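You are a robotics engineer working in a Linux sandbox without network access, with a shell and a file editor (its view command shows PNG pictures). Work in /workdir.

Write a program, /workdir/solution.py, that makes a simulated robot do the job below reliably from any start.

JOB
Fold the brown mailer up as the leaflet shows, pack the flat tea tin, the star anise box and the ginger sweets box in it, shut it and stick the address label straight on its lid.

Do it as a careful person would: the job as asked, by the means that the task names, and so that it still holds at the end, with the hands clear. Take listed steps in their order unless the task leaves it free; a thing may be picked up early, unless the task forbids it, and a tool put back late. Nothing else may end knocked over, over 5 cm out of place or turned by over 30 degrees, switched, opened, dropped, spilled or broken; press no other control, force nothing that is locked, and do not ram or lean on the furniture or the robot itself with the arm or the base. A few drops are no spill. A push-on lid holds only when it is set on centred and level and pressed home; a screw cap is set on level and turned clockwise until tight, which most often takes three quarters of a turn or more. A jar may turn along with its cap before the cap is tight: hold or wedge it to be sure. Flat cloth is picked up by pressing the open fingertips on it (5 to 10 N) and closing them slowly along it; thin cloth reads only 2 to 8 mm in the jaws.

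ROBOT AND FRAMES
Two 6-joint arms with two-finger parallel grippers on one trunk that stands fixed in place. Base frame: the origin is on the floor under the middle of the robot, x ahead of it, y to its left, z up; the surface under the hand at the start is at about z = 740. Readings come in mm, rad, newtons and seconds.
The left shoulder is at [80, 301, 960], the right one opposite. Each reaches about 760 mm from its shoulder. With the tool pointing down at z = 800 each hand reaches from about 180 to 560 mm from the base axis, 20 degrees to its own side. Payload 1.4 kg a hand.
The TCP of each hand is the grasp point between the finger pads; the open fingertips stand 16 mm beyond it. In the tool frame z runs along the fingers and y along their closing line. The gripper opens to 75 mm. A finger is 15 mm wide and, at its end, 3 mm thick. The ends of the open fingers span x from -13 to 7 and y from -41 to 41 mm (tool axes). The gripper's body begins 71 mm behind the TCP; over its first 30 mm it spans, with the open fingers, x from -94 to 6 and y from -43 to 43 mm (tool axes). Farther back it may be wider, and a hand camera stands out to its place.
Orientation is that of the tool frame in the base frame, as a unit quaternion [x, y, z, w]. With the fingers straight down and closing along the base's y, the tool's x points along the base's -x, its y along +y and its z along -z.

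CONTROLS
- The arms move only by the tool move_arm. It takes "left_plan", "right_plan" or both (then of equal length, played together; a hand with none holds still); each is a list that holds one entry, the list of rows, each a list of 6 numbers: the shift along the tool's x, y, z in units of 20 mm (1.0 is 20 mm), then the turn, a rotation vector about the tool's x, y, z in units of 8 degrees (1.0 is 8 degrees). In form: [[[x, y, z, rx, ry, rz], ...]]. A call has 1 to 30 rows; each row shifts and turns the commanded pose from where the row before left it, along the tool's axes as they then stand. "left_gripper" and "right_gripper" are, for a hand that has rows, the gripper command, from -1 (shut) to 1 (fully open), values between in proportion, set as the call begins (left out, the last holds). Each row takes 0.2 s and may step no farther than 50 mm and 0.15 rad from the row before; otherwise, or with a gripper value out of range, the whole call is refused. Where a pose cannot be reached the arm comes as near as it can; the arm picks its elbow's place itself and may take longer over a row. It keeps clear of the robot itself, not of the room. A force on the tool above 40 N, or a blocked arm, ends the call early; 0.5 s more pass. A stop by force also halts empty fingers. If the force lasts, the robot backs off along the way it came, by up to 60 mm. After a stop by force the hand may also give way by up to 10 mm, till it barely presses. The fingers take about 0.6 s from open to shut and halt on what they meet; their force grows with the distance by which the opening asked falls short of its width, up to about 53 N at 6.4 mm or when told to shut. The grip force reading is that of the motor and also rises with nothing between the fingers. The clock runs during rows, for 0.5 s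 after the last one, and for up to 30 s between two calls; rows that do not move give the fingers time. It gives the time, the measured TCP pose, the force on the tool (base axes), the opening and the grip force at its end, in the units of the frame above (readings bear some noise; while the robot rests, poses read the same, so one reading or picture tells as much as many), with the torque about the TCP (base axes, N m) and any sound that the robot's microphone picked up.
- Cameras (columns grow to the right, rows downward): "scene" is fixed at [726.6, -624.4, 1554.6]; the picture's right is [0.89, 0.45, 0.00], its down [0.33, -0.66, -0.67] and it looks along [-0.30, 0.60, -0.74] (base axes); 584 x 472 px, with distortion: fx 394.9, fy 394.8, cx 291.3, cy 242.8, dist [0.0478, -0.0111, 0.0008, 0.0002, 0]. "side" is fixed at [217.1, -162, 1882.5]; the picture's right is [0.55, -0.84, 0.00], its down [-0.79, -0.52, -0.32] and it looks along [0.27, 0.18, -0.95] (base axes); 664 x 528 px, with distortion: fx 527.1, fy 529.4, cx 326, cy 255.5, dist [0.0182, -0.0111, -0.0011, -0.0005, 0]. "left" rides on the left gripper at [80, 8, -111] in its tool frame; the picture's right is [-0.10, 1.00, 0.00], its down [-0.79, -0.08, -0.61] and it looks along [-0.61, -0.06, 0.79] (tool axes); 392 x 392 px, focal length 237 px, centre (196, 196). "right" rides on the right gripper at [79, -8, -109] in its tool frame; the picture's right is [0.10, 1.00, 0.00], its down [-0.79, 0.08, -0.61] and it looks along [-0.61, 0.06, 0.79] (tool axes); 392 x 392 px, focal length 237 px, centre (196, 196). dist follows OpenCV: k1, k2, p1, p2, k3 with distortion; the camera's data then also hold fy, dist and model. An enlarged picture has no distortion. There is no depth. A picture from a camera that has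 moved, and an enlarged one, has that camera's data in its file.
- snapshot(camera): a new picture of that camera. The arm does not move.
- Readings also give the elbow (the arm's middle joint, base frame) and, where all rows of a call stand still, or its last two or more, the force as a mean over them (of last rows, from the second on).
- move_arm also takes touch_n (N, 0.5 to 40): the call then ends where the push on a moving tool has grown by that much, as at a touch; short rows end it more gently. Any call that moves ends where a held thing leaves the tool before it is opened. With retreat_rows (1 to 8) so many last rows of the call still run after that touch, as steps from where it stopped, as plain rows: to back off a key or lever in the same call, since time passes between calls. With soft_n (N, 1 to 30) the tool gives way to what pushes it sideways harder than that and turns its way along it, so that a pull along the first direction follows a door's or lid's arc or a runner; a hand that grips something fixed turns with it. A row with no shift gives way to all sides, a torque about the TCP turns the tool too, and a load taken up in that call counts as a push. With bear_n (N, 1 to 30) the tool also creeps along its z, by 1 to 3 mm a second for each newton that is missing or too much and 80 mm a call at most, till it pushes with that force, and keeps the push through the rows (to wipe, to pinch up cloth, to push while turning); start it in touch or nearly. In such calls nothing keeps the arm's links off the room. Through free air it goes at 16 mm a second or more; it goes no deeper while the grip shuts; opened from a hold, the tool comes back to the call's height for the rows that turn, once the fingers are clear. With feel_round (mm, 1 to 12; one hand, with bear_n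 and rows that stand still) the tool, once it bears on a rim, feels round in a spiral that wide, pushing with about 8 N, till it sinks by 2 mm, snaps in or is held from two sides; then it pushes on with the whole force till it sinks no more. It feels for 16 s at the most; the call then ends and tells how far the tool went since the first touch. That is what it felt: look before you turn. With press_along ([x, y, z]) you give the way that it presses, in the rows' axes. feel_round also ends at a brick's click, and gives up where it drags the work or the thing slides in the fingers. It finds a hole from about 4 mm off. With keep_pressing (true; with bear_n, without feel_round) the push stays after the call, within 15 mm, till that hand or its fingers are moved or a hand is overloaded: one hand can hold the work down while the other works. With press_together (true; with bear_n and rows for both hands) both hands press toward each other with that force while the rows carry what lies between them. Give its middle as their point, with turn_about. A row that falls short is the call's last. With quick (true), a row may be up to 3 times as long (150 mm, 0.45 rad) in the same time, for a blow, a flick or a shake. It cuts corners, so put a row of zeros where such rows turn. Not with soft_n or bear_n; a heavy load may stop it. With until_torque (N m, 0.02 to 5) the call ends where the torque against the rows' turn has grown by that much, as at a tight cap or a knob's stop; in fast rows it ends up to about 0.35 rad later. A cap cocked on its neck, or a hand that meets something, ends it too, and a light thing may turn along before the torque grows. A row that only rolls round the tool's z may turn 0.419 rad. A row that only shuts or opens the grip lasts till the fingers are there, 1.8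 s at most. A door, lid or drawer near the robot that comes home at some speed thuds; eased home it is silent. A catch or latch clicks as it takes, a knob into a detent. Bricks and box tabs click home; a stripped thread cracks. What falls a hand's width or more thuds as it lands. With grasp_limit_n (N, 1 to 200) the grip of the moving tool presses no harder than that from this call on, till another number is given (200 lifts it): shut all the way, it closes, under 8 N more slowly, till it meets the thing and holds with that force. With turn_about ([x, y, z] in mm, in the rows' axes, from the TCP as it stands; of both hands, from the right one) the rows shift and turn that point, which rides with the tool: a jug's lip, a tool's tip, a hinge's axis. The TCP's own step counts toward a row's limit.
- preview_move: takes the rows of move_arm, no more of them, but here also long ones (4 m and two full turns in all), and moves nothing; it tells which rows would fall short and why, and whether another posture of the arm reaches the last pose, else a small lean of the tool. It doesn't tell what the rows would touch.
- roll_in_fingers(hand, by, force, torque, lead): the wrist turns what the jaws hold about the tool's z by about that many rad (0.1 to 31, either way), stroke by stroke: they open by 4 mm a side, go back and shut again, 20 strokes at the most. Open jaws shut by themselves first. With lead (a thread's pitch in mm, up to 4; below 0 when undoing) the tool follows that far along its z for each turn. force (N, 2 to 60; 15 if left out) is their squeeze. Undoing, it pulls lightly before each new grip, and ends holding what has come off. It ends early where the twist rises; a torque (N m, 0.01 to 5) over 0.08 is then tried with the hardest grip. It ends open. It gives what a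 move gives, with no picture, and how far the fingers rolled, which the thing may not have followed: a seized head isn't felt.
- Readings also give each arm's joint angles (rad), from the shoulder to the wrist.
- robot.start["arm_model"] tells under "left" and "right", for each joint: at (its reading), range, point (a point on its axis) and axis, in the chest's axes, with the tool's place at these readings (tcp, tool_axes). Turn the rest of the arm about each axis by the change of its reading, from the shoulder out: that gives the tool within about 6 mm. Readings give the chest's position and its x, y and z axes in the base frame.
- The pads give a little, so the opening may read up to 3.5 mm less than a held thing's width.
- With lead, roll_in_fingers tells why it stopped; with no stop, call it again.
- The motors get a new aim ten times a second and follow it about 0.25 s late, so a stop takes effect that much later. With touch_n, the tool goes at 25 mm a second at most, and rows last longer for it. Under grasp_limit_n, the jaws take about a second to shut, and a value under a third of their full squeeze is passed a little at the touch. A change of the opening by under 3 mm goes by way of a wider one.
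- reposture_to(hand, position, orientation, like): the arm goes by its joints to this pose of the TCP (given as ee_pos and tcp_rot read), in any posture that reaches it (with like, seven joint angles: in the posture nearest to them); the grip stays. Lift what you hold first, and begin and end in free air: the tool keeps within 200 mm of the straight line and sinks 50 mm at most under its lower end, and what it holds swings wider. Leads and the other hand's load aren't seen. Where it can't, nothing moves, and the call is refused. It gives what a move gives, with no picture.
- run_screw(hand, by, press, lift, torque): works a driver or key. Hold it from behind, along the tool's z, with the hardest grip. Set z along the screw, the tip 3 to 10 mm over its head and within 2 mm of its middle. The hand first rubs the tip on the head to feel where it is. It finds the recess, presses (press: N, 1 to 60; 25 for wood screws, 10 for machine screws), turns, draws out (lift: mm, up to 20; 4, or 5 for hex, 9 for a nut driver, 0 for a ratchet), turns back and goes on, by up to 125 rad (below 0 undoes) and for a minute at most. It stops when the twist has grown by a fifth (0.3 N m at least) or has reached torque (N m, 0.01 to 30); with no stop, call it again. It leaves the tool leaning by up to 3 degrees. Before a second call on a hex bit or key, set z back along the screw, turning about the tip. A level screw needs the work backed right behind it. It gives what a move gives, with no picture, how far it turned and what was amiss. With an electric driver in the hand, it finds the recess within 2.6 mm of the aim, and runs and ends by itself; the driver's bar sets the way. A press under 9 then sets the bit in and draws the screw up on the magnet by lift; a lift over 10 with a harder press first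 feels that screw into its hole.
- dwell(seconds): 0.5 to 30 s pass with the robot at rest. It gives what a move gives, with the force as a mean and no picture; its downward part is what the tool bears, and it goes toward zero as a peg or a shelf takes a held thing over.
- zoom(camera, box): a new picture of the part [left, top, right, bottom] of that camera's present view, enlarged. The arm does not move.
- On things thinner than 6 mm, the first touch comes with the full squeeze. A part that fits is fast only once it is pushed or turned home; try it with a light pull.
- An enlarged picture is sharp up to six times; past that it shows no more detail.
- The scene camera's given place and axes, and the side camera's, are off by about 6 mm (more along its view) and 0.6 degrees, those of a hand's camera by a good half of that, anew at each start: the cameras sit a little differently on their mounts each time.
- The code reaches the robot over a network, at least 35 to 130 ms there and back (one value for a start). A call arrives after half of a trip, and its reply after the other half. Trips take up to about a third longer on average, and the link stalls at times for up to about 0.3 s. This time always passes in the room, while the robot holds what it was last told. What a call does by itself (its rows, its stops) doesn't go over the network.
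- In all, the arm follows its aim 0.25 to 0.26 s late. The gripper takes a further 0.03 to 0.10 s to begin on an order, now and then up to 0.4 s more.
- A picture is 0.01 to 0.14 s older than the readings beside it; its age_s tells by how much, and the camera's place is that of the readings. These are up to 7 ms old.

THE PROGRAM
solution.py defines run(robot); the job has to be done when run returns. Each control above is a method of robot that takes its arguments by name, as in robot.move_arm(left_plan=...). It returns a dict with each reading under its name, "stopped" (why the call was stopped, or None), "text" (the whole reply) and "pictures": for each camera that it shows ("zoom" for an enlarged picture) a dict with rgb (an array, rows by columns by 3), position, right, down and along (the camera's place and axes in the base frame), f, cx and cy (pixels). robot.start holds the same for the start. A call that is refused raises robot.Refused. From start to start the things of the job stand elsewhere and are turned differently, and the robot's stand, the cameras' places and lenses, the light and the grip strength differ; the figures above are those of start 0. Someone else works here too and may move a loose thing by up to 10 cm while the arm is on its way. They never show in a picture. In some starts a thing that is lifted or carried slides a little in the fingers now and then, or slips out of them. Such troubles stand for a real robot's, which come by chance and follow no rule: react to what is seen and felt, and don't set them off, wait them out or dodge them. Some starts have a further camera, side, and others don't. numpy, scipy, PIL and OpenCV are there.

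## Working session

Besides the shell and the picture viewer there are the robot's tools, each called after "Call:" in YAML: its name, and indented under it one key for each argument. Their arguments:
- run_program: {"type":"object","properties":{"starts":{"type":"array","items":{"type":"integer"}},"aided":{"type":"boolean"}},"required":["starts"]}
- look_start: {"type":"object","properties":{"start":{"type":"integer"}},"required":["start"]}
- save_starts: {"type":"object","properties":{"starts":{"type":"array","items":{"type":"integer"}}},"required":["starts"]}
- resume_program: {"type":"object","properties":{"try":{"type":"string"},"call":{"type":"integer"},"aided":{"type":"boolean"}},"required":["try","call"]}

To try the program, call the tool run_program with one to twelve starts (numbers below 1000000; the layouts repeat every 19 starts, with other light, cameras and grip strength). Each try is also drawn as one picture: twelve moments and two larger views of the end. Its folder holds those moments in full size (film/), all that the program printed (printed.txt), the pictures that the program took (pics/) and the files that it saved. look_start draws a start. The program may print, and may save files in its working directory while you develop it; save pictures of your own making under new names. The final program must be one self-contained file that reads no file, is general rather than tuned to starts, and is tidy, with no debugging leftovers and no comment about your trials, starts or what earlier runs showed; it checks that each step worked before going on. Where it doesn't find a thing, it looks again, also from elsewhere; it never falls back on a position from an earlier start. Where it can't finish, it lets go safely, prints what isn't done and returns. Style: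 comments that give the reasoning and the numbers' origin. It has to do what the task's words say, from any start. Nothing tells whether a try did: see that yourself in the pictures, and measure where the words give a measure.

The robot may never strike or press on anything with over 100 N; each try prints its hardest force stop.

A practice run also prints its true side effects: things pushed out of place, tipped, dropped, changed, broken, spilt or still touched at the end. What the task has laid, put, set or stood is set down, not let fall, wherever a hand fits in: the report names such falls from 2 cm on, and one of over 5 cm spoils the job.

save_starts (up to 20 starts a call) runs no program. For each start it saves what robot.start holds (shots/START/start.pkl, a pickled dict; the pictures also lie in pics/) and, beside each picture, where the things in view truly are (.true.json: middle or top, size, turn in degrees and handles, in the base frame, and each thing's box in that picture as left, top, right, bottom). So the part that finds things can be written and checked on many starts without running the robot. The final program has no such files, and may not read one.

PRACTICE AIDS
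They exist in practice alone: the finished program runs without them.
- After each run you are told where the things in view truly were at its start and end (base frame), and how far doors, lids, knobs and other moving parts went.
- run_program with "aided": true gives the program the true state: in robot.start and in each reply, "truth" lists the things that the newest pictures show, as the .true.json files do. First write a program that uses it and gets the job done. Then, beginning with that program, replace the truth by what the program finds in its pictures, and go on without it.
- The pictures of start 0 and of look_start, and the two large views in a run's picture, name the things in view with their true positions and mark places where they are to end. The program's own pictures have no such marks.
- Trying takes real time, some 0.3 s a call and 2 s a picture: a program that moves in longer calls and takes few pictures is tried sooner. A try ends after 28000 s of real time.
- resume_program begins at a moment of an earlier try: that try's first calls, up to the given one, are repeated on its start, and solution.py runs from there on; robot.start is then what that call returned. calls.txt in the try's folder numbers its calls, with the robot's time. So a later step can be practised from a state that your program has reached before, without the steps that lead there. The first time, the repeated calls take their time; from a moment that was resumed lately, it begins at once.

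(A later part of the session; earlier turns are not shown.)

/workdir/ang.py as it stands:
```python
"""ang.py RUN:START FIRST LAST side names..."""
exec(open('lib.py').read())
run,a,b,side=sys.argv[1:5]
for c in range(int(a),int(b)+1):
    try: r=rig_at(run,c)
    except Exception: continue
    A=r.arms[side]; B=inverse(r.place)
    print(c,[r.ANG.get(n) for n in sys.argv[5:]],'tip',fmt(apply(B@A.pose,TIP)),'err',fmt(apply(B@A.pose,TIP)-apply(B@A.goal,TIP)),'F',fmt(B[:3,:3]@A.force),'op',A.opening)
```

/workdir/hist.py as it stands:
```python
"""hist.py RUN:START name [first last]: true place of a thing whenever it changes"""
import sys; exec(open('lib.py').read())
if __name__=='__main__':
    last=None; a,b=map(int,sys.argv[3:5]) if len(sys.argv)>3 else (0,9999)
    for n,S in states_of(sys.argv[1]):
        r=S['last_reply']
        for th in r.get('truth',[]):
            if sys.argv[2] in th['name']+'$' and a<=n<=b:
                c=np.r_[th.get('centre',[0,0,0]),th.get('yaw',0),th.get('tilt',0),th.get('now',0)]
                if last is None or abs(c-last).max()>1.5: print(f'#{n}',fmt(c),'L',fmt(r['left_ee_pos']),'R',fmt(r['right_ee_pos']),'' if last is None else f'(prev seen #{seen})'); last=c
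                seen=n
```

```bash
cd /workdir; sed -n '/== lay_out/,$p' runs/064_start116/log.txt | cut -c1-200 | head -120
```

```text
#151 == lay_out t=301: box 420,90,742 y-83
#161 look lift_w: 423,93,-83 sh 87 Lwing=9
#168 swept: box 400,86,786 y-84 tilt48 back=10 front=48 Lwall=2 Lwing=24 lid=6 Rwall=2 |l tip -120,77,217 err -3,4,-4 F -3,7,-3
#174 look start_: 423,92,-84 sh 83 tilt14 front=14
    l fold the flap cost max 5.5 at 0, mean 2.9
    l fold the flap cost max 3.5 at 1, mean 0.8
#181 swept: box 423,87,741 y-86 back=105 front=20 Lwall=1 Lwing=12 lid=8 Rwall=0 |l tip -64,-1,185 err -1,4,-1 F -2,5,-2
#186 look crease: 426,90,-86 sh 73 back=45
#192 swept: front=107 |l tip -69,-42,62 err -5,-6,-6 F -0,-4,1
#197 look crease: 426,90,-86 sh 71 front=52
#203 swept: box 429,88,741 y-89 back=43 front=141 LFear=-6 RFear=-7 |l tip 2,-10,35 err -3,7,11 F -1,-8,14
#209 look crease: 432,91,-88 sh 78 front=84
#216 swept: box 414,91,741 y-83 back=138 LBear=-5 LFear=-1 lid=6 RBear=-5 |l tip -66,11,29 err 5,12,9 F 0,4,6
#222 look crease: 414,95,-82 sh 79 back=78
#229 swept: box 399,93,741 y-78 back=139 RBear=-6 |l tip -65,13,30 err 7,13,9 F 0,6,5
#235 look crease: 400,97,-76 sh 77 back=80
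#236 == raise_walls t=591: box 397,94,742 y-77 LBear=-7
    l hold the front wall cost max 1.6 at 0, mean 1.6
#241 pinch: box 400,94,742 y-77 back=77 front=90 LBear=-1 |l tip -30,-56,36 err 0,3,-0 F 1,-0,1 op 2.1
#244 look grip_f: 403,98,-76 sh 77 front=93
#247 swept: box 396,93,743 y-77 tilt1 front=92 RBear=50 |r tip 116,32,33 err 4,4,-4 F 2,5,-3
#252 look crease: 399,97,-77 sh 77 RBear=21
#255 swept: box 397,94,742 y-77 back=70 RBear=141 |r tip 60,41,37 err 4,0,-2 F 4,-6,4
#261 look crease: 401,98,-76 sh 78 back=70 RBear=88/83
#264 swept: box 403,98,742 y-76 front=89 RFear=152 |r tip 60,-34,26 err 3,3,-4 F 0,5,-1
#270 look crease: 406,101,-76 sh 78 RFear=90
#274 look carry: 409,105,-81 sh 79 Rwall=12
    r hold the front wall cost max 2.1 at 3, mean 2.0
#280 pinch: box 407,101,742 y-82 Rliner=1 |r tip 31,-58,34 err 1,1,-2 F -1,1,0 op 2.2
#283 look grip_f: 410,105,-81 sh 76 front=90 RBear=82
#286 swept: box 407,100,742 y-82 back=73 LBear=145 |l tip -60,43,36 err -1,1,-1 F -2,0,0
#292 look crease: 410,104,-82 sh 80 LBear=89
#295 swept: box 412,99,742 y-83 LFear=147 |l tip -60,-30,27 err -0,5,-2 F -1,4,-2
#301 look crease: 414,103,-82 sh 78 LFear=88
#305 look carry: 410,106,-80 sh 74 tilt1 Lwall=13
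#306 == turn_ears_in t=790: box 407,103,742 y-81 tilt1
#309 swept: box 407,103,742 y-81 LBear=88 LFear=89 Lliner=6 Lrim=6 Lwall=87 |l tip -91,-8,131 err -1,3,-1 F -2,2,-0
#314 look crease: 409,106,-80 sh 69 Lwall=41
#318 pinch: Lliner=1 Lrim=1 |l tip -108,96,128 err -0,2,-0 F -1,-1,0 op 2.1
#319 swept: box 406,103,742 y-81 back=89 Lwing=-21 |l tip -106,69,133 err 0,4,0 F -1,-2,-0 op 2.1
#328 look bend_p: 409,106,-81 sh 72 back=81 lid=-1 Lwing=-1
#331 swept: box 406,103,744 y-81 tilt2 back=91 front=92 LFear=88 Lwing=-1 lid=8 Rwall=10 |l tip -63,31,196 err -0,4,1 F -2,5,-1
#336 look crease: 409,106,-81 sh 71 back=82
#339 swept: box 405,103,744 y-81 tilt2 back=91 front=92 LFear=88 lid=7 |l tip -63,34,197 err -1,4,2 F -0,6,0
#344 look crease: 408,106,-80 sh 72 back=81
#347 roll: box 406,102,742 y-81 LBear=90 LFear=90 Lliner=11 Lrim=12 Lwall=90 |l tip -98,-5,99 err -2,5,-1 F -1,5,-1 op 60.3
#348 roll: Lliner=14 Lrim=37 |l tip -81,-5,88 err 1,5,2 F -1,-1,1 op 60.5
#349 roll: LBear=92 Lliner=24 Lrim=46 |l tip -74,-5,77 err 5,6,4 F -2,-1,2 op 60.5
#350 roll: Lrim=66 Lwall=89 |l tip -74,-5,64 err 6,7,5 F -1,-2,2 op 60.5
#351 roll: LBear=90 Lliner=41 Lrim=72 |l tip -79,-4,53 err 7,8,3 F 1,2,2 op 60.5
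#352 roll: Lliner=53 Lrim=73 Lwall=88 |l tip -84,-5,50 err 8,8,2 F -1,-2,2 op 60.5
#353 roll: box 406,103,742 y-81 LBear=94 Lliner=56 Lrim=72 Lwall=90 |l tip -74,-6,49 err 2,4,1 F 1,3,1 op 43.2
#354 roll: Lliner=74 Lrim=70 |l tip -79,-6,41 err 1,4,2 F -0,1,5 op 32.5
#355 roll: LBear=92 Lliner=91 Lrim=68 |l tip -83,-6,34 err 1,5,2 F -0,-0,5 op 24.4
#356 roll: back=81 LBear=91 Lliner=101 Lrim=67 |l tip -86,-6,26 err 2,4,1 F -1,-0,5 op 19.2
#357 roll: box 406,102,741 y-81 LBear=90 Lliner=108 |l tip -89,-5,20 err 1,5,1 F -2,-4,3 op 14.2
#358 roll: Lliner=112 |l tip -91,-6,17 err 1,5,4 F 0,-2,11 op 9.4
#361 squeezed: box 407,105,745 y-81 tilt2 front=91 Lliner=116 Lrim=64 |l tip -92,-5,29 err -1,1,-1 F 2,6,-3 op 8.8
#362 wiped: box 405,103,742 y-81 front=90 |l tip -92,-7,21 err 3,9,7 F -2,-4,20 op 8.8
#365 squeezed: box 407,105,745 y-81 tilt2 front=91 Lliner=117 Lrim=63 |l tip -93,-4,29 err -2,2,-1 F 0,-1,-0 op 8.7
#366 wiped: box 406,103,742 y-81 front=90 |l tip -92,-7,20 err 5,13,8 F -1,-3,23 op 9.0
#369 squeezed: box 407,105,745 y-81 tilt2 front=91 |l tip -93,-5,29 err -2,1,-1 F -4,-5,0 op 8.8
#370 wiped: box 405,103,742 y-81 |l tip -92,-8,18 err 6,15,8 F -2,-3,23 op 8.8
#373 squeezed: box 408,104,745 y-81 tilt1 Lliner=118 Lrim=62 |l tip -92,-5,29 err -1,1,-1 F -1,-2,-1 op 8.6
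#374 wiped: box 406,102,742 y-81 |l tip -93,-10,19 err 6,14,9 F -0,-2,26 op 8.5
#377 squeezed: box 409,104,744 y-81 tilt1 |l tip -92,-6,29 err -1,0,-1 F 3,4,1 op 8.5
#378 wiped: box 407,102,742 y-81 |l tip -93,-11,20 err 6,13,10 F 1,-2,27 op 8.5
#381 squeezed: box 409,104,744 y-81 tilt1 front=90 |l tip -91,-6,29 err -1,0,-1 F 2,0,1 op 8.5
#382 wiped: box 407,102,742 y-81 |l tip -92,-11,20 err 7,13,10 F -2,-4,29 op 8.5
#388 look roll_l: 410,106,-81 sh 77 Lwall=51 Lrim=63 Lliner=47/71
#392 pinch: box 407,103,742 y-81 back=79 Lrim=39 Lwall=52 |l tip -107,83,130 err 1,2,-0 F -0,-2,-0 op 2.1
#393 swept: back=88 Lwing=-21 |l tip -106,68,133 err 0,4,0 F 1,-6,-0 op 2.1
#402 look bend_p: 411,105,-81 sh 74 back=80 lid=0 Lliner=47/71 Lwing=-2
#405 swept: box 407,103,744 y-81 tilt2 back=91 front=92 LFear=88 Lwing=-2 lid=7 |l tip -62,32,196 err 0,5,1 F -1,5,-0
#410 look crease: 409,105,-80 sh 75 back=80 Lliner=48/71
#413 swept: box 406,103,744 y-81 tilt2 back=91 front=92 LFear=88 lid=7 |l tip -62,34,197 err 1,4,1 F -0,-5,1
#418 look crease: 409,105,-80 sh 74 back=81 Lliner=48/71
#421 roll: box 407,102,741 y-81 back=92 LBear=142 LFear=89 Lliner=87 Lrim=26 Lwall=82 lid=-2 |l tip -77,13,59 err 16,19,14 F -4,-9,22 op 59.8
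#422 roll: Lliner=105 Lrim=7 Lwall=84 Lwing=-3 |l tip -72,13,61 err 5,26,15 F -7,-2,22 op 57.5
#423 roll: box 408,102,741 y-81 |l tip -74,13,57 err 7,26,19 F -5,-7,31 op 57.5
  #424 stopped in row 3 (left hand): the force on the tool passed its limit at 45 N
#425 roll: box 407,102,742 y-81 back=80 LBear=88 Lliner=85 Lrim=34 Lwall=83 |l tip -74,17,58 err -1,-2,-1 F -1,-1,3 op 57.3
#426 roll: box 402,103,742 y-81 LBear=90 Lliner=117 Lrim=51 Lwall=90 Rwall=8 |l tip -87,-15,23 err 2,-2,-0 F -2,-2,3 op 19.4
#427 roll: LFear=90 Lliner=121 Lrim=53 |l tip -90,-14,17 err 1,-1,1 F 1,-1,4 op 13.9
#428 roll: Lrim=58 |l tip -92,-14,13 err 1,-1,2 F -0,-3,11 op 9.2
#431 squeezed: box 402,106,745 y-81 tilt1 front=91 Lliner=123 Lrim=56 |l tip -94,-15,26 err -4,-9,-4 F 2,4,-2 op 9.0
#432 wiped: box 399,103,742 y-81 back=82 Lliner=120 Lrim=60 |l tip -94,-17,17 err 4,6,6 F -0,-6,22 op 8.8
#435 squeezed: box 403,106,744 y-81 tilt1 front=90 Lliner=121 Lrim=58 |l tip -94,-15,24 err -4,-9,-6 F 3,2,-0 op 8.8
#436 wiped: box 402,104,742 y-81 Lliner=119 Lrim=61 |l tip -95,-18,16 err 6,12,9 F 0,-3,16 op 8.8
#439 squeezed: box 403,107,745 y-81 tilt1 Lliner=121 Lrim=58 |l tip -95,-17,25 err -4,-11,-5 F -2,-3,1 op 8.5
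#440 wiped: box 401,103,742 y-81 Lliner=120 Lrim=60 |l tip -95,-23,14 err 7,13,10 F -1,-5,27 op 8.5
#443 squeezed: box 405,105,744 y-81 tilt1 Lliner=122 Lrim=58 |l tip -94,-15,25 err -4,-9,-5 F 3,2,0 op 8.6
#444 wiped: box 404,104,742 y-81 Lliner=119 Lrim=61 |l tip -95,-21,14 err 8,16,10 F -3,-5,29 op 8.7
#447 squeezed: box 404,105,744 y-81 tilt1 Lliner=122 Lrim=58 |l tip -94,-16,24 err -4,-10,-6 F 2,2,0 op 8.5
#448 wiped: box 401,103,742 y-81 Lliner=119 Lrim=60 |l tip -96,-23,14 err 8,14,11 F -2,-8,34 op 8.5
#451 squeezed: box 404,106,744 y-81 tilt1 Lliner=122 Lrim=58 |l tip -94,-16,25 err -3,-10,-5 F 1,1,-0 op 8.5
#452 wiped: box 403,104,742 y-81 Lliner=119 Lrim=60 |l tip -96,-21,14 err 8,16,11 F -2,-6,30 op 8.5
#458 look roll_l: 406,110,-80 sh 64 tilt1 Lwall=53 Lrim=54 Lliner=47/73
#462 pinch: box 402,106,743 y-81 tilt1 Lrim=30 Lwall=72 Lwing=-2 lid=-2 |l tip -108,82,125 err 0,-2,-5 F -1,3,0 op 2.1
#463 swept: box 400,105,743 y-80 back=90 front=91 LBear=86 Lwing=-22 |l tip -105,66,127 err 1,1,-5 F -0,-6,-1 op 2.1
#471 look bend_p: 404,107,-80 sh 71 back=81 lid=-1 Lliner=48/73 Lwing=-2
#474 swept: box 399,105,744 y-80 tilt2 back=91 front=92 LFear=88 Lwall=50 Lwing=-2 lid=8 |l tip -63,31,191 err -0,3,-4 F 0,1,-0
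#479 look crease: 402,107,-80 sh 70 back=81 LFear=79/87 Lliner=50/73
#482 swept: back=90 front=92 LFear=88 lid=10 |l tip -63,31,192 err -1,3,-3 F -1,9,-1
#487 look crease: 403,107,-80 sh 71 back=81 LFear=78/87 Lliner=50/73
#490 roll: box 401,104,741 y-80 back=92 LBear=142 LFear=89 Lliner=88 Lrim=23 Lwall=86 Lwing=-4 lid=-0 |l tip -74,7,58 err 19,12,13 F -3,-5,22 op 59.9
#491 roll: Lliner=107 Lrim=3 Lwall=88 |l tip -68,4,59 err 8,17,13 F -4,-1,19 op 56.7
#492 roll: |l tip -71,5,54 err 10,17,16 F -4,-9,30 op 56.6
  #493 stopped in row 3 (left hand): the force on the tool passed its limit at 45 N
#494 roll: box 403,103,742 y-80 LBear=140 Lliner=103 Lrim=8 lid=-2 |l tip -67,10,58 err 1,1,-0 F -1,-2,11 op 58.2
  #495 stopped in row 8 (left hand): the force on the tool passed its limit at 42 N
#496 roll: box 406,102,742 y-81 back=81 LBear=88 Lliner=89 Lrim=30 Lwall=86 |l tip -69,13,54 err -1,-1,-1 F -0,-2,2 op 57.3
#497 roll: box 400,104,742 y-80 LBear=90 Lliner=123 Lrim=51 Lwall=90 |l tip -89,-12,18 err 2,1,1 F -1,-3,3 op 13.5
#498 roll: Lliner=122 Lrim=57 |l tip -92,-12,16 err 2,1,4 F -0,-3,14 op 9.4
#501 squeezed: box 400,108,746 y-80 tilt1 front=91 |l tip -94,-13,27 err -4,-7,-3 F -0,-1,0 op 8.8
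#502 wiped: box 397,104,742 y-80 Lliner=119 Lrim=60 |l tip -92,-15,15 err 5,7,5 F 1,-1,13 op 8.8
#505 squeezed: box 399,108,744 y-80 tilt1 Lliner=122 Lrim=56 |l tip -94,-13,26 err -4,-7,-4 F 1,1,-2 op 9.4
#506 wiped: box 399,105,742 y-80 back=82 Lliner=120 Lrim=60 |l tip -94,-16,16 err 6,14,9 F -1,-6,25 op 8.5
#509 squeezed: box 401,107,744 y-80 tilt1 front=90 Lliner=122 Lrim=57 |l tip -94,-13,25 err -4,-7,-5 F 3,2,-0 op 8.8
#510 wiped: box 401,105,742 y-80 Lliner=120 Lrim=60 |l tip -95,-18,15 err 8,17,10 F -1,-7,31 op 8.5
```

```bash
cd /workdir; for r in 062 063 064; do for d in runs/${r}_start*; do echo -n "$d: "; sed -n '/== lay_out/,/== raise_walls/p' $d/log.txt | grep -A1 -E 'swept.*back=1[2-5]' | grep -v '^--' | sed -E 's/.*swept: (box [0-9,]+ y-?[0-9]+)?.*(back=[0-9]+).*\|l (.*)/\1 \2 \3/; s/.*look crease.*(back=[0-9/]+).*/-> \1 ;/' | tr '\n' ' '; sed -n '/== turn_ears/,/roll:/p' $d/log.txt | grep -oE 'look.*back=[0-9/]+' | grep -oE 'back=[0-9/]+' | tr '\n' ' '; echo; done; done | cut -c10-230
```

```text
start84: 
start100: box 434,83,741 y-88 back=142 tip -61,6,42 err 10,7,23 F -4,3,13 -> back=86 ; back=86 
start101: box 430,85,741 y-87 back=141 tip -62,14,36 err 9,15,17 F -0,4,10 -> back=83 ; box 424,86,741 y-85 back=142 tip -61,14,37 err 11,15,19 F -1,7,10 -> back=85 ; back=85 
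start103: box 438,82,741 y-89 back=142 tip -57,7,42 err 14,8,23 F -2,3,13 -> back=86 ; back=86 
start104: box 440,79,741 y-84 back=141 tip -63,10,36 err 8,12,18 F -1,5,11 -> back=83 ; box 434,81,741 y-82 back=144 tip -63,11,37 err 9,11,18 F -3,6,10 -> back=86 ; back=87 
start107: box 441,125,741 y-87 back=141 tip -62,8,40 err 9,9,22 F -1,5,9 -> back=82 ; box 433,127,741 y-84 back=142 tip -63,10,39 err 9,11,20 F -4,7,9 -> back=85 ; back=86 
start108: box 437,91,741 y-83 back=141 tip -61,10,39 err 11,11,21 F -2,4,11 -> back=84 ; box 431,93,741 y-80 back=144 tip -61,9,39 err 10,6,22 F -3,5,10 -> back=86 ; back=87 
start110:  back=142 tip -57,6,42 err 14,7,23 F -3,1,15 -> back=86 ; back=86 
start111:  back=142 tip -61,7,42 err 11,8,23 F -5,5,13 -> back=86 ; back=86 
start112: box 429,82,741 y-86 back=142 tip -59,6,41 err 13,6,22 F -2,3,12 -> back=85 ; box 422,84,741 y-84 back=146 tip -62,4,39 err 9,1,21 F -3,6,10 -> back=87 ; back=88 
start113:  back=142 tip -59,5,43 err 12,6,26 F -4,4,12 -> back=85 ; box 425,113,741 y-85 back=145 tip -58,4,42 err 13,5,19 F -2,8,7 -> back=87 ; back=87 
start115: box 433,85,741 y-89 back=142 tip -60,8,42 err 11,9,23 F -4,6,12 -> back=85 ; box 427,86,741 y-87 back=146 tip -63,5,37 err 9,9,16 F -5,4,15 -> back=89 ; back=87 
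start99: box 440,89,741 y-87 back=142 tip -61,8,42 err 10,8,22 F -6,7,12 -> back=85 ; box 435,90,741 y-85 back=146 tip -63,5,39 err 9,5,18 F -4,7,11 -> back=88 ; back=87 
start104: box 435,77,741 y-84 back=141 tip -60,8,39 err 11,9,21 F -2,3,10 -> back=83 ; box 428,78,741 y-81 back=143 tip -60,12,36 err 12,13,17 F -3,5,12 -> back=86 ; back=86 
start110: box 435,85,741 y-89 back=142 tip -60,5,42 err 11,6,23 F -4,3,14 -> back=85 ; box 430,86,741 y-87 back=146 tip -58,2,41 err 14,3,18 F -0,4,11 -> back=87 ; back=87 
start112: box 430,83,741 y-87 back=142 tip -59,5,41 err 13,6,21 F -2,2,15 -> back=86 ; back=86 
start114: box 431,125,741 y-89 back=142 tip -60,7,42 err 12,8,22 F -5,4,14 -> back=86 ; back=86 
start116: box 414,91,741 y-83 back=138 tip -66,11,29 err 5,12,9 F 0,4,6 -> back=78 ; box 399,93,741 y-78 back=139 tip -65,13,30 err 7,13,9 F 0,6,5 -> back=80 ; back=81 back=82 back=81 
start117: box 427,85,741 y-88 back=141 tip -60,12,38 err 11,13,19 F -4,8,9 -> back=84 ; box 420,86,741 y-86 back=144 tip -62,11,38 err 10,12,18 F -2,5,10 -> back=87 ; back=87 
start120: box 429,81,741 y-87 back=142 tip -59,7,42 err 12,7,22 F -3,2,16 -> back=85 ; box 422,82,741 y-84 back=145 tip -60,5,40 err 11,2,22 F -1,4,11 -> back=86 ; back=87 
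start121: box 436,88,741 y-89 back=142 tip -62,7,42 err 9,8,22 F -5,4,14 -> back=85 ; box 430,89,741 y-87 back=142 tip -65,4,37 err 7,8,16 F -8,5,15 -> back=89 ; back=88 
start122: box 437,80,741 y-91 back=142 tip -60,7,42 err 11,8,23 F -6,7,13 -> back=86 ; back=87 
start124: box 425,83,741 y-89 back=141 tip -57,9,38 err 14,10,19 F -3,3,12   #217 head pan, tilt: [0.129, 0.986] box 417,85,741 y-86 back=144 tip -56,10,39 err 15,11,19 F -4,7,9   #230 head pan, tilt: [0.129, 0.986] back=
start125: 
start128: box 432,88,741 y-85 back=142 tip -61,6,42 err 10,7,22 F -5,7,12 -> back=85 ; back=88 
```

```bash
cd /workdir; grep -vE '^#[0-9]+ (roll|squeezed|wiped)' runs/064_start112/log.txt | cut -c1-190 | sed -n '/== turn_ears/,$p' | head -120
```

```text
#294 == turn_ears_in t=732: box 411,107,742 y-80
#297 swept: box 411,108,742 y-80 LBear=89 Lliner=5 Lrim=6 Lwall=87 |l tip -93,-14,132 err -2,-3,-0 F -3,3,-1
#302 look crease: 407,106,-80 sh 72 Lwall=40
#306 pinch: box 411,107,742 y-80 Lliner=1 Lrim=1 |l tip -108,79,131 err -1,-2,0 F -1,2,-1 op 1.9
#307 swept: box 410,107,742 y-80 back=90 Lwing=-20 |l tip -107,66,133 err -1,2,1 F -0,4,1 op 1.9
#315 look bend_p: 407,105,-80 sh 72 back=86 lid=-1 Lwing=-2
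  #349 stopped in row 12 (left hand): the force on the tool passed its limit at 43 N
  #354 stopped in row 12 (left hand): the force on the tool passed its limit at 42 N
#361 look roll_l: 404,107,-80 sh 70 Lwall=90 Lrim=72 Lliner=48/109
#363 resync: box 408,107,741 y-80 |l tip -126,74,161 err -0,-2,-8 F 0,5,1 op 40.0
#366 pinch: back=84 |l tip -109,72,132 err -1,0,-0 F -1,-4,0 op 1.9
#367 swept: box 409,107,742 y-80 back=90 Lwing=-20 |l tip -106,67,133 err -0,3,0 F -1,-7,-0 op 1.9
#375 look bend_p: 405,107,-80 sh 70 back=88 lid=-2 LFear=86 Lliner=47/108 Lwing=-1
  #391 heard: click, click
#393 == fold_left t=945: Lliner=98
#402 look carry: 411,195,-80 sh 62 ERR 3,-1,-0 tilt2 Rwall=18
#405 swept: box 415,196,745 y-80 tilt2 Rliner=5 Rrim=6 Rwall=83 |r tip 93,-12,130 err 1,-1,-2 F 1,5,-2
#410 look crease: 410,198,-80 sh 56 tilt2 Rwall=43
  #441 heard: click, click
#453 look carry: 401,106,-73 sh 57 tilt2
#460 look fold_r: 401,105,-73 sh 71 Rwall=86 LFear=86
#461 == fold_right t=1063: box 404,105,741 y-73
    l set the flat tea tin down cost max 2.5 at 0, mean 2.5
    found flat t err 2,2,0 sh 91
#466 gripped: |l tip -223,214,32 err 1,0,-1 F -0,4,-2 op 51.8
#471 look transf: 401,105,-73 sh 68
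    found flat t err 1,0,1 sh 53
    l set the star anise box down cost max 3.2 at 0, mean 3.2
    found star a err 2,-1,-0 sh 97
#480 gripped: |l tip -321,160,32 err -0,-1,-0 F 0,2,-2 op 44.8
#485 look transf: 401,106,-73 sh 69 LFear=86
    found star a err 1,-1,0 sh 58
    found ginger err 1,0,-0 sh 88
#494 gripped: |l tip -338,40,31 err -0,-1,0 F -1,-1,-3 op 47.0
#499 look transf: 402,107,-74 sh 69
    found ginger err 2,-1,-1 sh 50
#508 look pack_g: 402,107,-74 sh 72 Rwall=85 LFear=86
#509 == pack_goods t=1146: box 406,106,741 y-74
#512 pinch: box 408,106,742 y-74 |l tip -28,-58,44 err 2,1,0 F 0,1,0 op 2.4
#515 look grip_f: 404,107,-75 sh 71 front=97/90
#518 swept: box 408,108,742 y-73 lid=-5 Rwing=156 |r tip 44,46,138 err 1,-2,-0 F 2,-2,-1
#524 look crease: 404,108,-74 sh 69 Rwing=91
    r hold the front wall cost max 2.3 at 1, mean 1.4
#530 pinch: lid=-1 Rwing=92 |r tip 46,-59,45 err 1,0,1 F -0,3,0 op 2.4
#533 look grip_f: 404,107,-74 sh 69 front=100/90 Rwall=84/90
#536 swept: box 409,105,742 y-74 Lwing=155 lid=-5 |l tip -43,42,138 err -1,-4,-2 F -2,-4,2
#542 look crease: 404,105,-75 sh 70 front=100/90 Lwing=91
#545 pinch: box 408,106,741 y-74 Lwing=92 lid=-3 |l tip -34,63,225 err 1,2,1 F -1,-3,0 op 1.9
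#546 swept: box 411,106,742 y-75 back=83 flap=97 lid=-16 |l tip -35,78,188 err 3,-0,0 F -3,-2,4 op 1.9
#554 look bend_p: 405,108,-74 sh 66 front=101/90 back=82 lid=0 flap=55
    l tuck the flap in cost max 3.9 at 10, mean 0.3
#557 swept: box 409,107,742 y-74 flap=89 lid=-0 |l tip -1,65,190 err 2,-0,1 F 2,5,4 op 62.4
#559 swept: flap=124 |l tip -2,68,159 err 1,-3,4 F -0,-0,4 op 62.4
#561 swept: flap=129 lid=3 |l tip -0,50,149 err 3,3,2 F -2,-3,2 op 45.4
#567 look wedged: 404,108,-74 sh 71 lid=6 flap=128
    chock 78/32/105 0.2
#568 resync: |r tip 24,-55,67 err -4,27,38 F 4,-2,13
#572 swept: box 421,124,743 y-83 tilt1 flap=118 front=91 lid=44 |l tip -8,-3,121 err -1,14,4 F 3,7,-0 op 45.9
  #573 stopped in row 4 (left hand): the held thing left the tool; the commanded pose is now the measured one
  #576 stopped in row 4 (left hand): the force on the tool passed its limit at 40 N (the readings are from after the stop) (hand on the other arm); the commanded pose is now the measured one
  #578 stopped in row 2 (left hand): the force on the tool passed its limit at 50 N (the readings are from after the stop) (hand on the other arm); the commanded pose is now the measured one
#579 swept: box 432,124,741 y-80 flap=116 lid=56 |l tip 2,-7,108 err 0,-0,0 F -5,0,4 op 43.2
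#581 swept: box 432,125,741 y-80 flap=103 lid=72 |l tip -2,-24,86 err 4,19,8 F -2,2,2 op 51.3
#583 swept: front=90 lid=70 |l tip -3,-22,86 err 3,31,8 F -3,9,4 op 67.5
  #585 stopped in row 1 (left hand): the force on the tool passed its limit at 48 N (the readings are from after the stop) (hand on the other arm); the commanded pose is now the measured one
  #587 stopped in row 3 (left hand): the force on the tool passed its limit at 48 N (the readings are from after the stop) (hand on the other arm); the commanded pose is now the measured one
#599 look tuck: 429,130,-80 sh 66 front=95 lid=68 flap=105 LBear=86
#600 resync: box 432,130,741 y-80 |l tip 8,-32,120 err -1,-10,-9 F -6,-6,1
#603 swept: back=91 flap=99 lid=83 |l tip -2,-32,72 err -7,-2,17 F 3,0,32
#610 look press_: 429,130,-80 sh 67 lid=84 flap=100
#611 == shut t=1398:
#612 resync: |r tip 368,-45,164 err -3,5,-6 F -1,-5,-0
    found feeder err 1,-1,-0 sh 90
#620 label: |r tip 377,-49,160 err -0,-1,-1 F 1,-3,-3 op 0.3
#623 look fetch_: 428,131,-80 sh 66 LBear=86
    label at [ 0.2  2.2 -0.9] [67.1]
#630 look stayed: 429,131,-80 sh 65 LBear=86
#632 label: box 433,131,741 y-80 flap=95 lid=85 |r tip 21,-28,88 err 0,3,5 F -7,3,1 op 0.3
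#648 look stayed: 425,131,-80 sh 70 LBear=86
#651 swept: box 429,130,741 y-80 flap=88 |l tip 0,-33,67 err -4,-3,10 F 1,1,18
#658 look press_: 425,131,-80 sh 72 lid=92 flap=90
    label at [ 1.8 -0.8  0.7] [100.]
#662 == stick_label t=1537:
#663 == end t=1538: box 429,130,741 y-80 back=91 flap=88 front=89 LBear=90 LFear=90 Lliner=96 Lrim=83 Lwall=90 Lwing=92 lid=91 RBear=90 RFear=90 Rliner=97 Rrim=82 Rwall=90 Rwing=92
```

```bash
cd /workdir; cat lib.py | head -60; sed -n '565,592p' runs/064_start112/calls.txt | cut -c1-260; for d in runs/06[34]_start*; do grep '== end' $d/log.txt | grep -oE 'front=[0-9]+' | tr '\n' ' '; done
```

```text
import glob
exec(''.join(open(f).read() for f in sorted(glob.glob('/workdir/src/[0-8]*.py'))+['/workdir/exp/dev.py']))
def state_at(run,c):
    r,s=run.split(':'); run=glob.glob(f'/workdir/runs/{int(r):03d}_start{s}')[0]
    t=[float(l.split()[1]) for l in open(run+'/calls.txt') if l.split()[0]==str(c)][0]
    fs=[f for f in glob.glob('/workdir/state/*.pkl') if abs(float(os.path.basename(f).split('_')[0])-t)<0.45 and pickle.load(open(f,'rb'))[0]==int(c)]
    return thaw(pickle.load(open(max(fs,key=os.path.getmtime),'rb'))[1])
def picture(f):
    import json
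    d=json.load(open(f[:-4]+'.json')); d['rgb']=cv2.imread(f)[...,::-1]; return d
def rig_at(run,c):
    global RIG
    s=state_at(run,c); K=type('K',(Aided,Job),{}); r=K.__new__(K); r.__dict__.update(s); RIG=r; return r
def pics_of(run):
    r,s=run.split(':'); d=glob.glob(f'/workdir/runs/{int(r):03d}_start{s}')[0]
    C=[int(l.split()[0]) for l in open(d+'/calls.txt') if l.split()[-1] in('snapshot','zoom')]
    F=[f for f in sorted(glob.glob(d+'/pics/*.png')) if '/000_' not in f]; return dict(zip(C[::-1],F[::-1]))
class Pic:
    def __init__(s,f): s.f=f
    def snapshot(s,camera): return {'pictures':{camera:picture(s.f)}}
def states_of(run):
    r,s=run.split(':'); d=glob.glob(f'/workdir/runs/{int(r):03d}_start{s}')[0]; tag=next(l for l in open(d+'/log.txt') if l.startswith('tag')).split()[-1]
    try: idx=pickle.load(open('/workdir/state.idx','rb'))
    except Exception: idx={}
    new=[f for f in glob.glob('/workdir/state/*.pkl') if f not in idx]
    for f in new: n,S=pickle.load(open(f,'rb')); idx[f]=(S.get('tag'),n)
    if new: pickle.dump(idx,open('/workdir/state.idx','wb'))
    for n,f in sorted((n,f) for f,(t,n) in idx.items() if t==tag and os.path.exists(f)): yield n,pickle.load(open(f,'rb'))[1]
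565 1286.9 s snapshot
566 1287.0 s zoom
567 1287.1 s zoom
568 1299.3 s move_arm
569 1300.1 s reposture_to
570 1301.5 s move_arm
571 1303.6 s move_arm
572 1305.3 s move_arm
573 1306.7 s move_arm
574 1308.1 s move_arm
575 1309.1 s move_arm
576 1310.7 s move_arm
577 1312.1 s move_arm
578 1313.3 s move_arm
579 1314.7 s move_arm
580 1316.4 s move_arm
581 1317.5 s move_arm
582 1318.6 s move_arm
583 1319.4 s move_arm
584 1320.4 s move_arm
585 1321.5 s move_arm
586 1322.9 s move_arm
587 1324.3 s move_arm
588 1325.7 s move_arm
589 1329.5 s move_arm
590 1338.2 s dwell
591 1341.4 s move_arm
592 1342.8 s move_arm
front=89 front=89 front=89 front=89 front=88 front=89 front=89 front=89 front=90 front=89 front=89 front=89 front=88 front=89 front=89 front=89 front=89 front=89 front=89 front=89 front=89 front=89 front=84 
```

```bash
cd /workdir; grep -vE '^#[0-9]+ (roll|squeezed|wiped)' runs/064_start117/log.txt | cut -c1-190 | sed -n '/== fold_left/,$p' | head -90;  grep -E '^#[0-9]+ (roll|squeezed|wiped)|stopped' runs/064_start112/log.txt | head -48 | cut -c1-170
```

```text
#386 == fold_left t=931: box 403,111,742 y-80 Lliner=99
#394 look carry: 408,106,-81 sh 65 flap=4 Rwall=11
#397 swept: box 406,109,742 y-81 RFear=90 Rliner=5 Rrim=6 Rwall=89 |r tip 86,-12,129 err -0,-0,-2 F 3,-3,3
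#402 look crease: 407,105,-81 sh 64 Rwall=41
  #428 heard: click, click
#436 look carry: 398,106,-73 sh 60
#443 look fold_r: 399,106,-74 sh 63 flap=-0
#444 == fold_right t=1023: box 397,109,741 y-73
    l set the flat tea tin down cost max 2.4 at 0, mean 2.4
    found flat t err 3,3,-0 sh 87
#449 gripped: |l tip -320,156,32 err 0,-0,-1 F 0,1,-3 op 51.7
#454 look transf: 398,106,-74 sh 59
    found flat t err -1,1,1 sh 60
    l set the star anise box down cost max 3.2 at 0, mean 3.2
    found star a err 2,1,-0 sh 93
#463 gripped: |l tip -339,41,32 err -1,1,-0 F 0,0,-2 op 44.9
  #465 stopped in row 8 (left hand): the held thing left the tool; the commanded pose is now the measured one
#469 look transf: 398,106,-74 sh 63
    found star a err -28,-314,35 sh 0
    found star a err -35,-360,35 sh 0
    found star a err -35,-360,35 sh 0
    found star a err 0,-1,-1 sh 78,31,81,0
    l set the star anise box down cost max 3.2 at 0, mean 3.2
    found star a err 2,1,-1 sh 92
#484 gripped: |l tip -277,27,31 err -0,-1,-2 F 0,-0,-3 op 44.9
#489 look transf: 398,106,-74 sh 60
    found star a err -0,0,0 sh 59
    found ginger err 3,-0,0 sh 87
#498 gripped: |l tip -226,210,28 err -1,-2,-2 F -0,-1,-3 op 47.3
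#503 look transf: 398,106,-74 sh 63
    found ginger err 5,0,-1 sh 51
#512 look pack_g: 399,106,-73 sh 63
#513 == pack_goods t=1123:
#516 pinch: box 399,110,742 y-73 front=89 |l tip -30,-58,45 err -0,1,1 F -0,1,0 op 2.4
#519 look grip_f: 401,106,-73 sh 63 front=92
#522 swept: box 399,111,742 y-72 lid=-5 Rwing=157 |r tip 44,47,136 err 1,-2,-2 F 3,-6,3
#528 look crease: 400,108,-73 sh 60 Rwing=93
    r hold the front wall cost max 2.3 at 1, mean 1.8
#534 pinch: box 398,111,741 y-73 Rwing=93 |r tip 45,-60,44 err 0,-0,0 F 1,0,-1 op 2.7
#537 look grip_f: 400,107,-73 sh 58 front=92
#540 swept: box 399,108,741 y-73 Lwing=154 lid=-5 |l tip -43,41,136 err -1,-3,-1 F -2,-2,1
#546 look crease: 400,105,-74 sh 61 Rwall=86 Lwing=92
#549 pinch: Lwing=92 |l tip -37,60,225 err -2,0,1 F 0,2,2 op 2.0
#550 swept: box 401,108,742 y-73 back=83 flap=96 lid=-14 |l tip -36,72,188 err 2,-1,0 F -5,-5,5 op 2.0
#558 look bend_p: 401,106,-73 sh 58 back=84 lid=1 flap=53 Rwall=85/90
#561 swept: box 400,109,741 y-73 flap=88 lid=5 |l tip -3,57,189 err 0,0,1 F 4,6,3 op 62.2
#563 swept: flap=124 lid=2 |l tip -4,60,158 err -1,-4,2 F -2,-4,2 op 62.2
#565 swept: flap=130 lid=7 |l tip -1,45,148 err 1,4,2 F 2,3,3 op 45.6
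#571 look wedged: 401,106,-73 sh 60 lid=7 flap=131
    chock 78/32/105 0.3
#575 swept: box 398,109,742 y-72 flap=130 lid=33 |l tip -1,-4,123 err 6,12,6 F 3,5,2 op 45.6
  #577 stopped in row 4 (left hand): the held thing left the tool; the commanded pose is now the measured one
#579 swept: box 397,109,742 y-71 lid=69 |l tip 0,-26,80 err 4,4,7 F -0,2,4 op 42.8
#581 swept: flap=102 lid=74 |l tip -1,-37,82 err 5,5,4 F -1,1,2 op 51.0
#583 swept: flap=100 lid=78 |l tip -2,-45,81 err 4,8,3 F 3,2,2 op 68.3
#596 look tuck: 399,105,-71 sh 55 lid=88 flap=87
#597 == shut t=1323:
    found feeder err -0,1,0 sh 83
#605 label: back=91 |r tip 448,-229,166 err 0,-1,0 F -1,-1,-2 op 0.3
#608 look fetch_: 399,105,-71 sh 57 LBear=85/90
    label at [-4.4 -1.4 -0.5] [76.3]
#615 look stayed: 398,105,-72 sh 54 LFear=86 LBear=84
#617 label: |r tip 25,-26,83 err 0,1,-0 F 2,-2,4 op 0.3
#633 look stayed: 398,120,-70 sh 18 ERR 66,0,0 Rrim=83/91 Rliner=97/88
#633 look stayed: 376,182,-70 sh 50 Rrim=83/91 Rliner=97/88
#645 look stayed: 371,193,-67 sh 23 ERR 20,-1,-0 Rrim=83/91
#645 look stayed: 363,212,-67 sh 50 Rrim=83/91
#656 look stayed: 352,235,-64 sh 51 Rrim=83/91
    label at [ 2.9  3.  -0.1] [99.2]
#660 == stick_label t=1496: box 350,239,741 y-64
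#661 == end t=1498: box 350,239,741 y-64 back=91 flap=90 front=89 LBear=90 LFear=90 Lliner=97 Lrim=82 Lwall=90 Lwing=91 lid=89 RBear=90 RFear=90 Rliner=88 Rrim=91 Rwall=90 Rwing=92
#318 roll: box 411,106,741 y-80 LBear=90 Lliner=11 Lrim=13 Lwall=90 Lwing=-2 |l tip -99,-10,97 err -3,1,-2 F -3,-3,2 op 59.7
#319 roll: Lliner=14 Lrim=38 |l tip -82,-10,88 err 0,2,2 F -2,1,2 op 59.9
#320 roll: Lrim=55 |l tip -76,-10,78 err 2,3,5 F -1,-2,3 op 59.9
#321 roll: Lliner=12 Lrim=77 Lwall=89 |l tip -76,-10,64 err 5,4,6 F -0,-2,2 op 59.9
#322 roll: Lliner=21 Lrim=89 Lwall=87 |l tip -80,-10,55 err 6,4,5 F -1,0,2 op 59.9
#323 roll: LBear=89 Lliner=36 Lrim=88 |l tip -85,-10,51 err 8,4,4 F 1,-2,3 op 59.9
#324 roll: box 410,107,741 y-80 back=85 Lliner=31 Lrim=95 Lwall=89 |l tip -76,-11,49 err 0,0,2 F -2,-1,1 op 45.1
#325 roll: Lliner=41 Lrim=99 Lwall=90 |l tip -80,-10,42 err 0,2,3 F 1,-0,6 op 34.3
#326 roll: Lliner=61 |l tip -85,-10,34 err -0,2,3 F -0,-1,6 op 23.2
#327 roll: Lliner=62 |l tip -87,-10,32 err 1,2,8 F -1,-4,22 op 22.1
#328 roll: box 411,107,742 y-80 |l tip -87,-10,27 err 3,2,10 F -0,-6,27 op 22.7
#329 roll: |l tip -88,-10,24 err 5,1,11 F -1,-8,31 op 23.2
#332 squeezed: box 410,108,743 y-80 tilt1 Lliner=68 Lrim=95 Lwall=89 |l tip -88,-8,32 err 2,-2,2 F 2,2,0 op 21.9
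#333 wiped: box 410,107,742 y-80 |l tip -87,-9,25 err 9,10,12 F -2,-4,27 op 22.4
#336 squeezed: box 409,109,743 y-80 tilt1 Lliner=76 Lrim=89 |l tip -88,-9,31 err 2,-3,1 F 0,2,-0 op 20.8
#337 wiped: box 410,107,741 y-80 Lliner=78 Lrim=88 |l tip -88,-11,23 err 11,15,13 F -2,-3,25 op 20.8
#340 squeezed: box 409,110,745 y-80 tilt1 Lliner=94 Lrim=76 |l tip -90,-9,32 err 0,-3,2 F -1,1,0 op 16.2
#341 wiped: box 407,107,741 y-80 Lliner=101 Lrim=72 Lwall=90 |l tip -93,-15,20 err 8,15,12 F -1,-3,27 op 14.6
#344 squeezed: box 411,115,750 y-79 tilt3 front=91 Lliner=111 Lrim=69 |l tip -97,-12,29 err -7,-6,-1 F 2,5,-5 op 8.9
#345 wiped: box 404,108,741 y-80 |l tip -94,-21,16 err 7,10,8 F -2,-0,18 op 8.9
#348 squeezed: box 406,107,742 y-80 |l tip -92,-10,31 err -2,-4,1 F -1,-0,0 op 8.6
  #349 stopped in row 12 (left hand): the force on the tool passed its limit at 43 N
#350 wiped: box 407,107,741 y-80 Lliner=109 Lrim=71 |l tip -94,-9,29 err 0,0,-0 F -1,-4,19 op 8.6
#353 squeezed: box 408,108,742 y-80 Lliner=110 Lrim=70 |l tip -94,-11,23 err -3,-5,-7 F 2,3,-0 op 8.6
  #354 stopped in row 12 (left hand): the force on the tool passed its limit at 42 N
#355 wiped: Lliner=109 Lrim=71 |l tip -95,-12,21 err 0,0,-0 F -2,-4,19 op 8.6
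#378 roll: Lwing=-2 |l tip -77,-14,44 err 0,-0,-0 F -2,-3,0 op 45.1
#379 roll: |l tip -82,-14,37 err 0,-0,0 F 0,1,3 op 34.3
#380 roll: |l tip -87,-15,30 err -1,-1,1 F 1,0,3 op 25.1
#381 roll: |l tip -89,-14,23 err 0,0,1 F 1,0,2 op 20.2
#382 roll: |l tip -91,-12,18 err 1,2,3 F -1,-1,-2 op 14.3
#383 roll: Lrim=72 |l tip -92,-11,16 err 2,3,5 F 1,-6,26 op 8.9
#386 squeezed: Lrim=70 |l tip -91,-6,30 err -0,-0,-0 F 0,1,-0 op 10.5
#387 wiped: box 410,107,742 y-80 |l tip -92,-5,21 err 8,20,14 F -1,-5,18 op 10.5
#390 squeezed: box 410,108,742 y-80 Lrim=72 |l tip -92,-6,30 err -1,0,0 F -1,-2,1 op 9.2
#391 wiped: Lliner=100 Lrim=81 |l tip -94,-8,21 err 9,26,18 F -3,-12,31 op 9.2
#413 roll: box 415,196,746 y-80 tilt3 RBear=90 Rliner=10 Rrim=12 Rwall=90 |r tip 99,-7,98 err 6,4,-2 F 4,-3,1 op 60.2
#414 roll: box 415,197,745 y-80 tilt2 Rliner=13 Rrim=40 |r tip 85,-7,87 err 3,6,3 F 6,-5,3 op 60.2
#415 roll: box 415,197,744 y-80 tilt2 Rrim=64 |r tip 79,-7,73 err -0,6,4 F 5,-3,3 op 60.2
#416 roll: box 414,197,744 y-80 tilt1 Rliner=11 Rrim=89 |r tip 80,-7,60 err -2,6,6 F 2,-1,2 op 60.2
#417 roll: box 414,198,743 y-80 tilt1 Rliner=17 Rrim=100 |r tip 82,-7,52 err -6,6,6 F 0,1,3 op 60.2
#418 roll: box 414,197,743 y-81 tilt1 Rliner=29 |r tip 86,-7,49 err -8,5,5 F 7,-8,3 op 60.2
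#419 roll: Rliner=28 |r tip 73,-7,47 err -4,4,3 F 4,-4,2 op 42.9
#420 roll: box 414,198,742 y-81 Rliner=46 |r tip 78,-7,39 err -3,5,3 F -5,4,3 op 31.9
#421 roll: RFear=90 Rliner=62 Rrim=99 |r tip 82,-7,31 err -3,5,3 F -8,8,1 op 23.8
#422 roll: box 414,199,742 y-80 Rliner=64 Rwall=89 |r tip 83,-6,28 err -6,5,7 F -5,4,7 op 22.7
#423 roll: Rliner=64 Rrim=98 |r tip 84,-6,26 err -7,5,11 F 1,-5,13 op 22.4
#424 roll: |r tip 84,-6,26 err -9,5,16 F -3,-2,17 op 22.4
```

```bash
cd /workdir; python3 hist.py 64:117 'brown mailer$' 612 660; python3 ang.py 64:117 616 632 left 'right rim' lid;  python3 ang.py 64:117 616 626 right 'right rim' lid; cat runs/064_start117/printed.txt | tail -20 | cut -c1-300
```

```text
#612 397,109,741,-71,0,0 L 294,271,987 R 380,88,906 
#624 394,125,741,-69,0,0 L 429,76,828 R 286,-55,1003 (prev seen #623)
#625 382,155,741,-68,0,0 L 406,86,826 R 286,-55,1003 (prev seen #624)
#626 378,171,741,-68,0,0 L 378,99,825 R 286,-55,1003 (prev seen #625)
#627 374,186,741,-70,0,0 L 364,91,828 R 286,-55,1003 (prev seen #626)
#635 368,198,741,-68,0,0 L 407,155,829 R 286,-55,1003 (prev seen #634)
#636 361,213,741,-67,0,0 L 381,165,829 R 286,-55,1003 (prev seen #635)
#637 361,215,741,-67,0,0 L 353,179,830 R 286,-55,1003 (prev seen #636)
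#647 355,227,741,-65,0,0 L 395,186,828 R 268,-43,1012 (prev seen #646)
#648 351,236,741,-64,0,0 L 369,195,829 R 268,-43,1012 (prev seen #647)
#649 350,239,741,-64,0,0 L 340,207,830 R 268,-43,1012 (prev seen #648)
616 [82.9, 89.0] tip -182,-46,237 err -1,2,-2 F 1,2,0 op 0.0
617 [82.9, 89.1] tip -182,-46,237 err -1,2,-2 F 0,0,1 op 0.0
618 [82.9, 89.0] tip 19,29,91 err -1,-3,-4 F -2,-2,-1 op 0.0
619 [82.9, 91.2] tip 18,-7,70 err -4,-0,3 F -0,0,11 op 0.0
620 [82.9, 91.2] tip 18,-7,70 err -4,-0,3 F -0,0,11 op 0.0
621 [82.9, 91.2] tip 18,-7,70 err -4,-0,3 F -0,2,12 op 0.0
622 [82.9, 91.2] tip 18,-7,70 err -4,-0,3 F -1,0,12 op 0.0
623 [82.9, 89.3] tip 16,-9,75 err -2,-2,-3 F -2,-2,0 op 0.0
624 [82.9, 91.2] tip 38,17,70 err -4,-3,5 F 2,2,12 op 0.0
625 [83.5, 91.2] tip 22,-2,69 err 1,-1,3 F 5,4,12 op 0.0
626 [90.1, 91.2] tip 1,-24,68 err 0,-2,2 F 4,2,11 op 0.0
627 [91.1, 88.1] tip 4,-40,71 err 4,-2,5 F 2,-1,15 op 0.0
628 [91.1, 88.1] tip 3,-44,97 err -1,-3,-4 F -0,0,-1 op 0.0
629 [91.1, 88.1] tip -181,-46,237 err -0,2,-2 F 0,3,2 op 0.0
616 [82.9, 89.0] tip 24,-9,148 err -0,-0,-3 F -3,3,-1 op 0.3
617 [82.9, 89.1] tip 25,-26,83 err 0,1,-0 F 2,-2,4 op 0.3
618 [82.9, 89.0] tip 25,-26,83 err 0,1,-0 F 1,-0,2 op 0.3
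619 [82.9, 91.2] tip 25,-27,81 err 0,0,-2 F -1,1,1 op 0.3
620 [82.9, 91.2] tip 24,-30,81 err -1,1,-1 F -1,2,-1 op 8.5
621 [82.9, 91.2] tip 25,-71,85 err -0,1,-2 F -2,2,-1 op 8.5
622 [82.9, 91.2] tip 119,-151,242 err 0,1,-1 F -1,2,-1 op 0.0
623 [82.9, 89.3] tip 119,-151,242 err 0,1,-1 F -0,1,-2 op 0.0
624 [82.9, 91.2] tip 119,-151,242 err 0,1,-1 F -1,-0,-1 op 0.0
625 [83.5, 91.2] tip 119,-150,242 err 0,1,-0 F -0,-1,-1 op 0.0
626 [90.1, 91.2] tip 119,-150,242 err 0,1,-0 F -1,-1,-2 op 0.0
tag 240142-6151
    label at [ 2.9  3.  -0.1] [99.2]
#660 == stick_label t=1496: box 350,239,741 y-64
#661 == end t=1498: box 350,239,741 y-64 back=91 flap=90 front=89 LBear=90 LFear=90 Lliner=97 Lrim=82 Lwall=90 Lwing=91 lid=89 RBear=90 RFear=90 Rliner=88 Rrim=91 Rwall=90 Rwing=92
 real 3023 cpu 216
```

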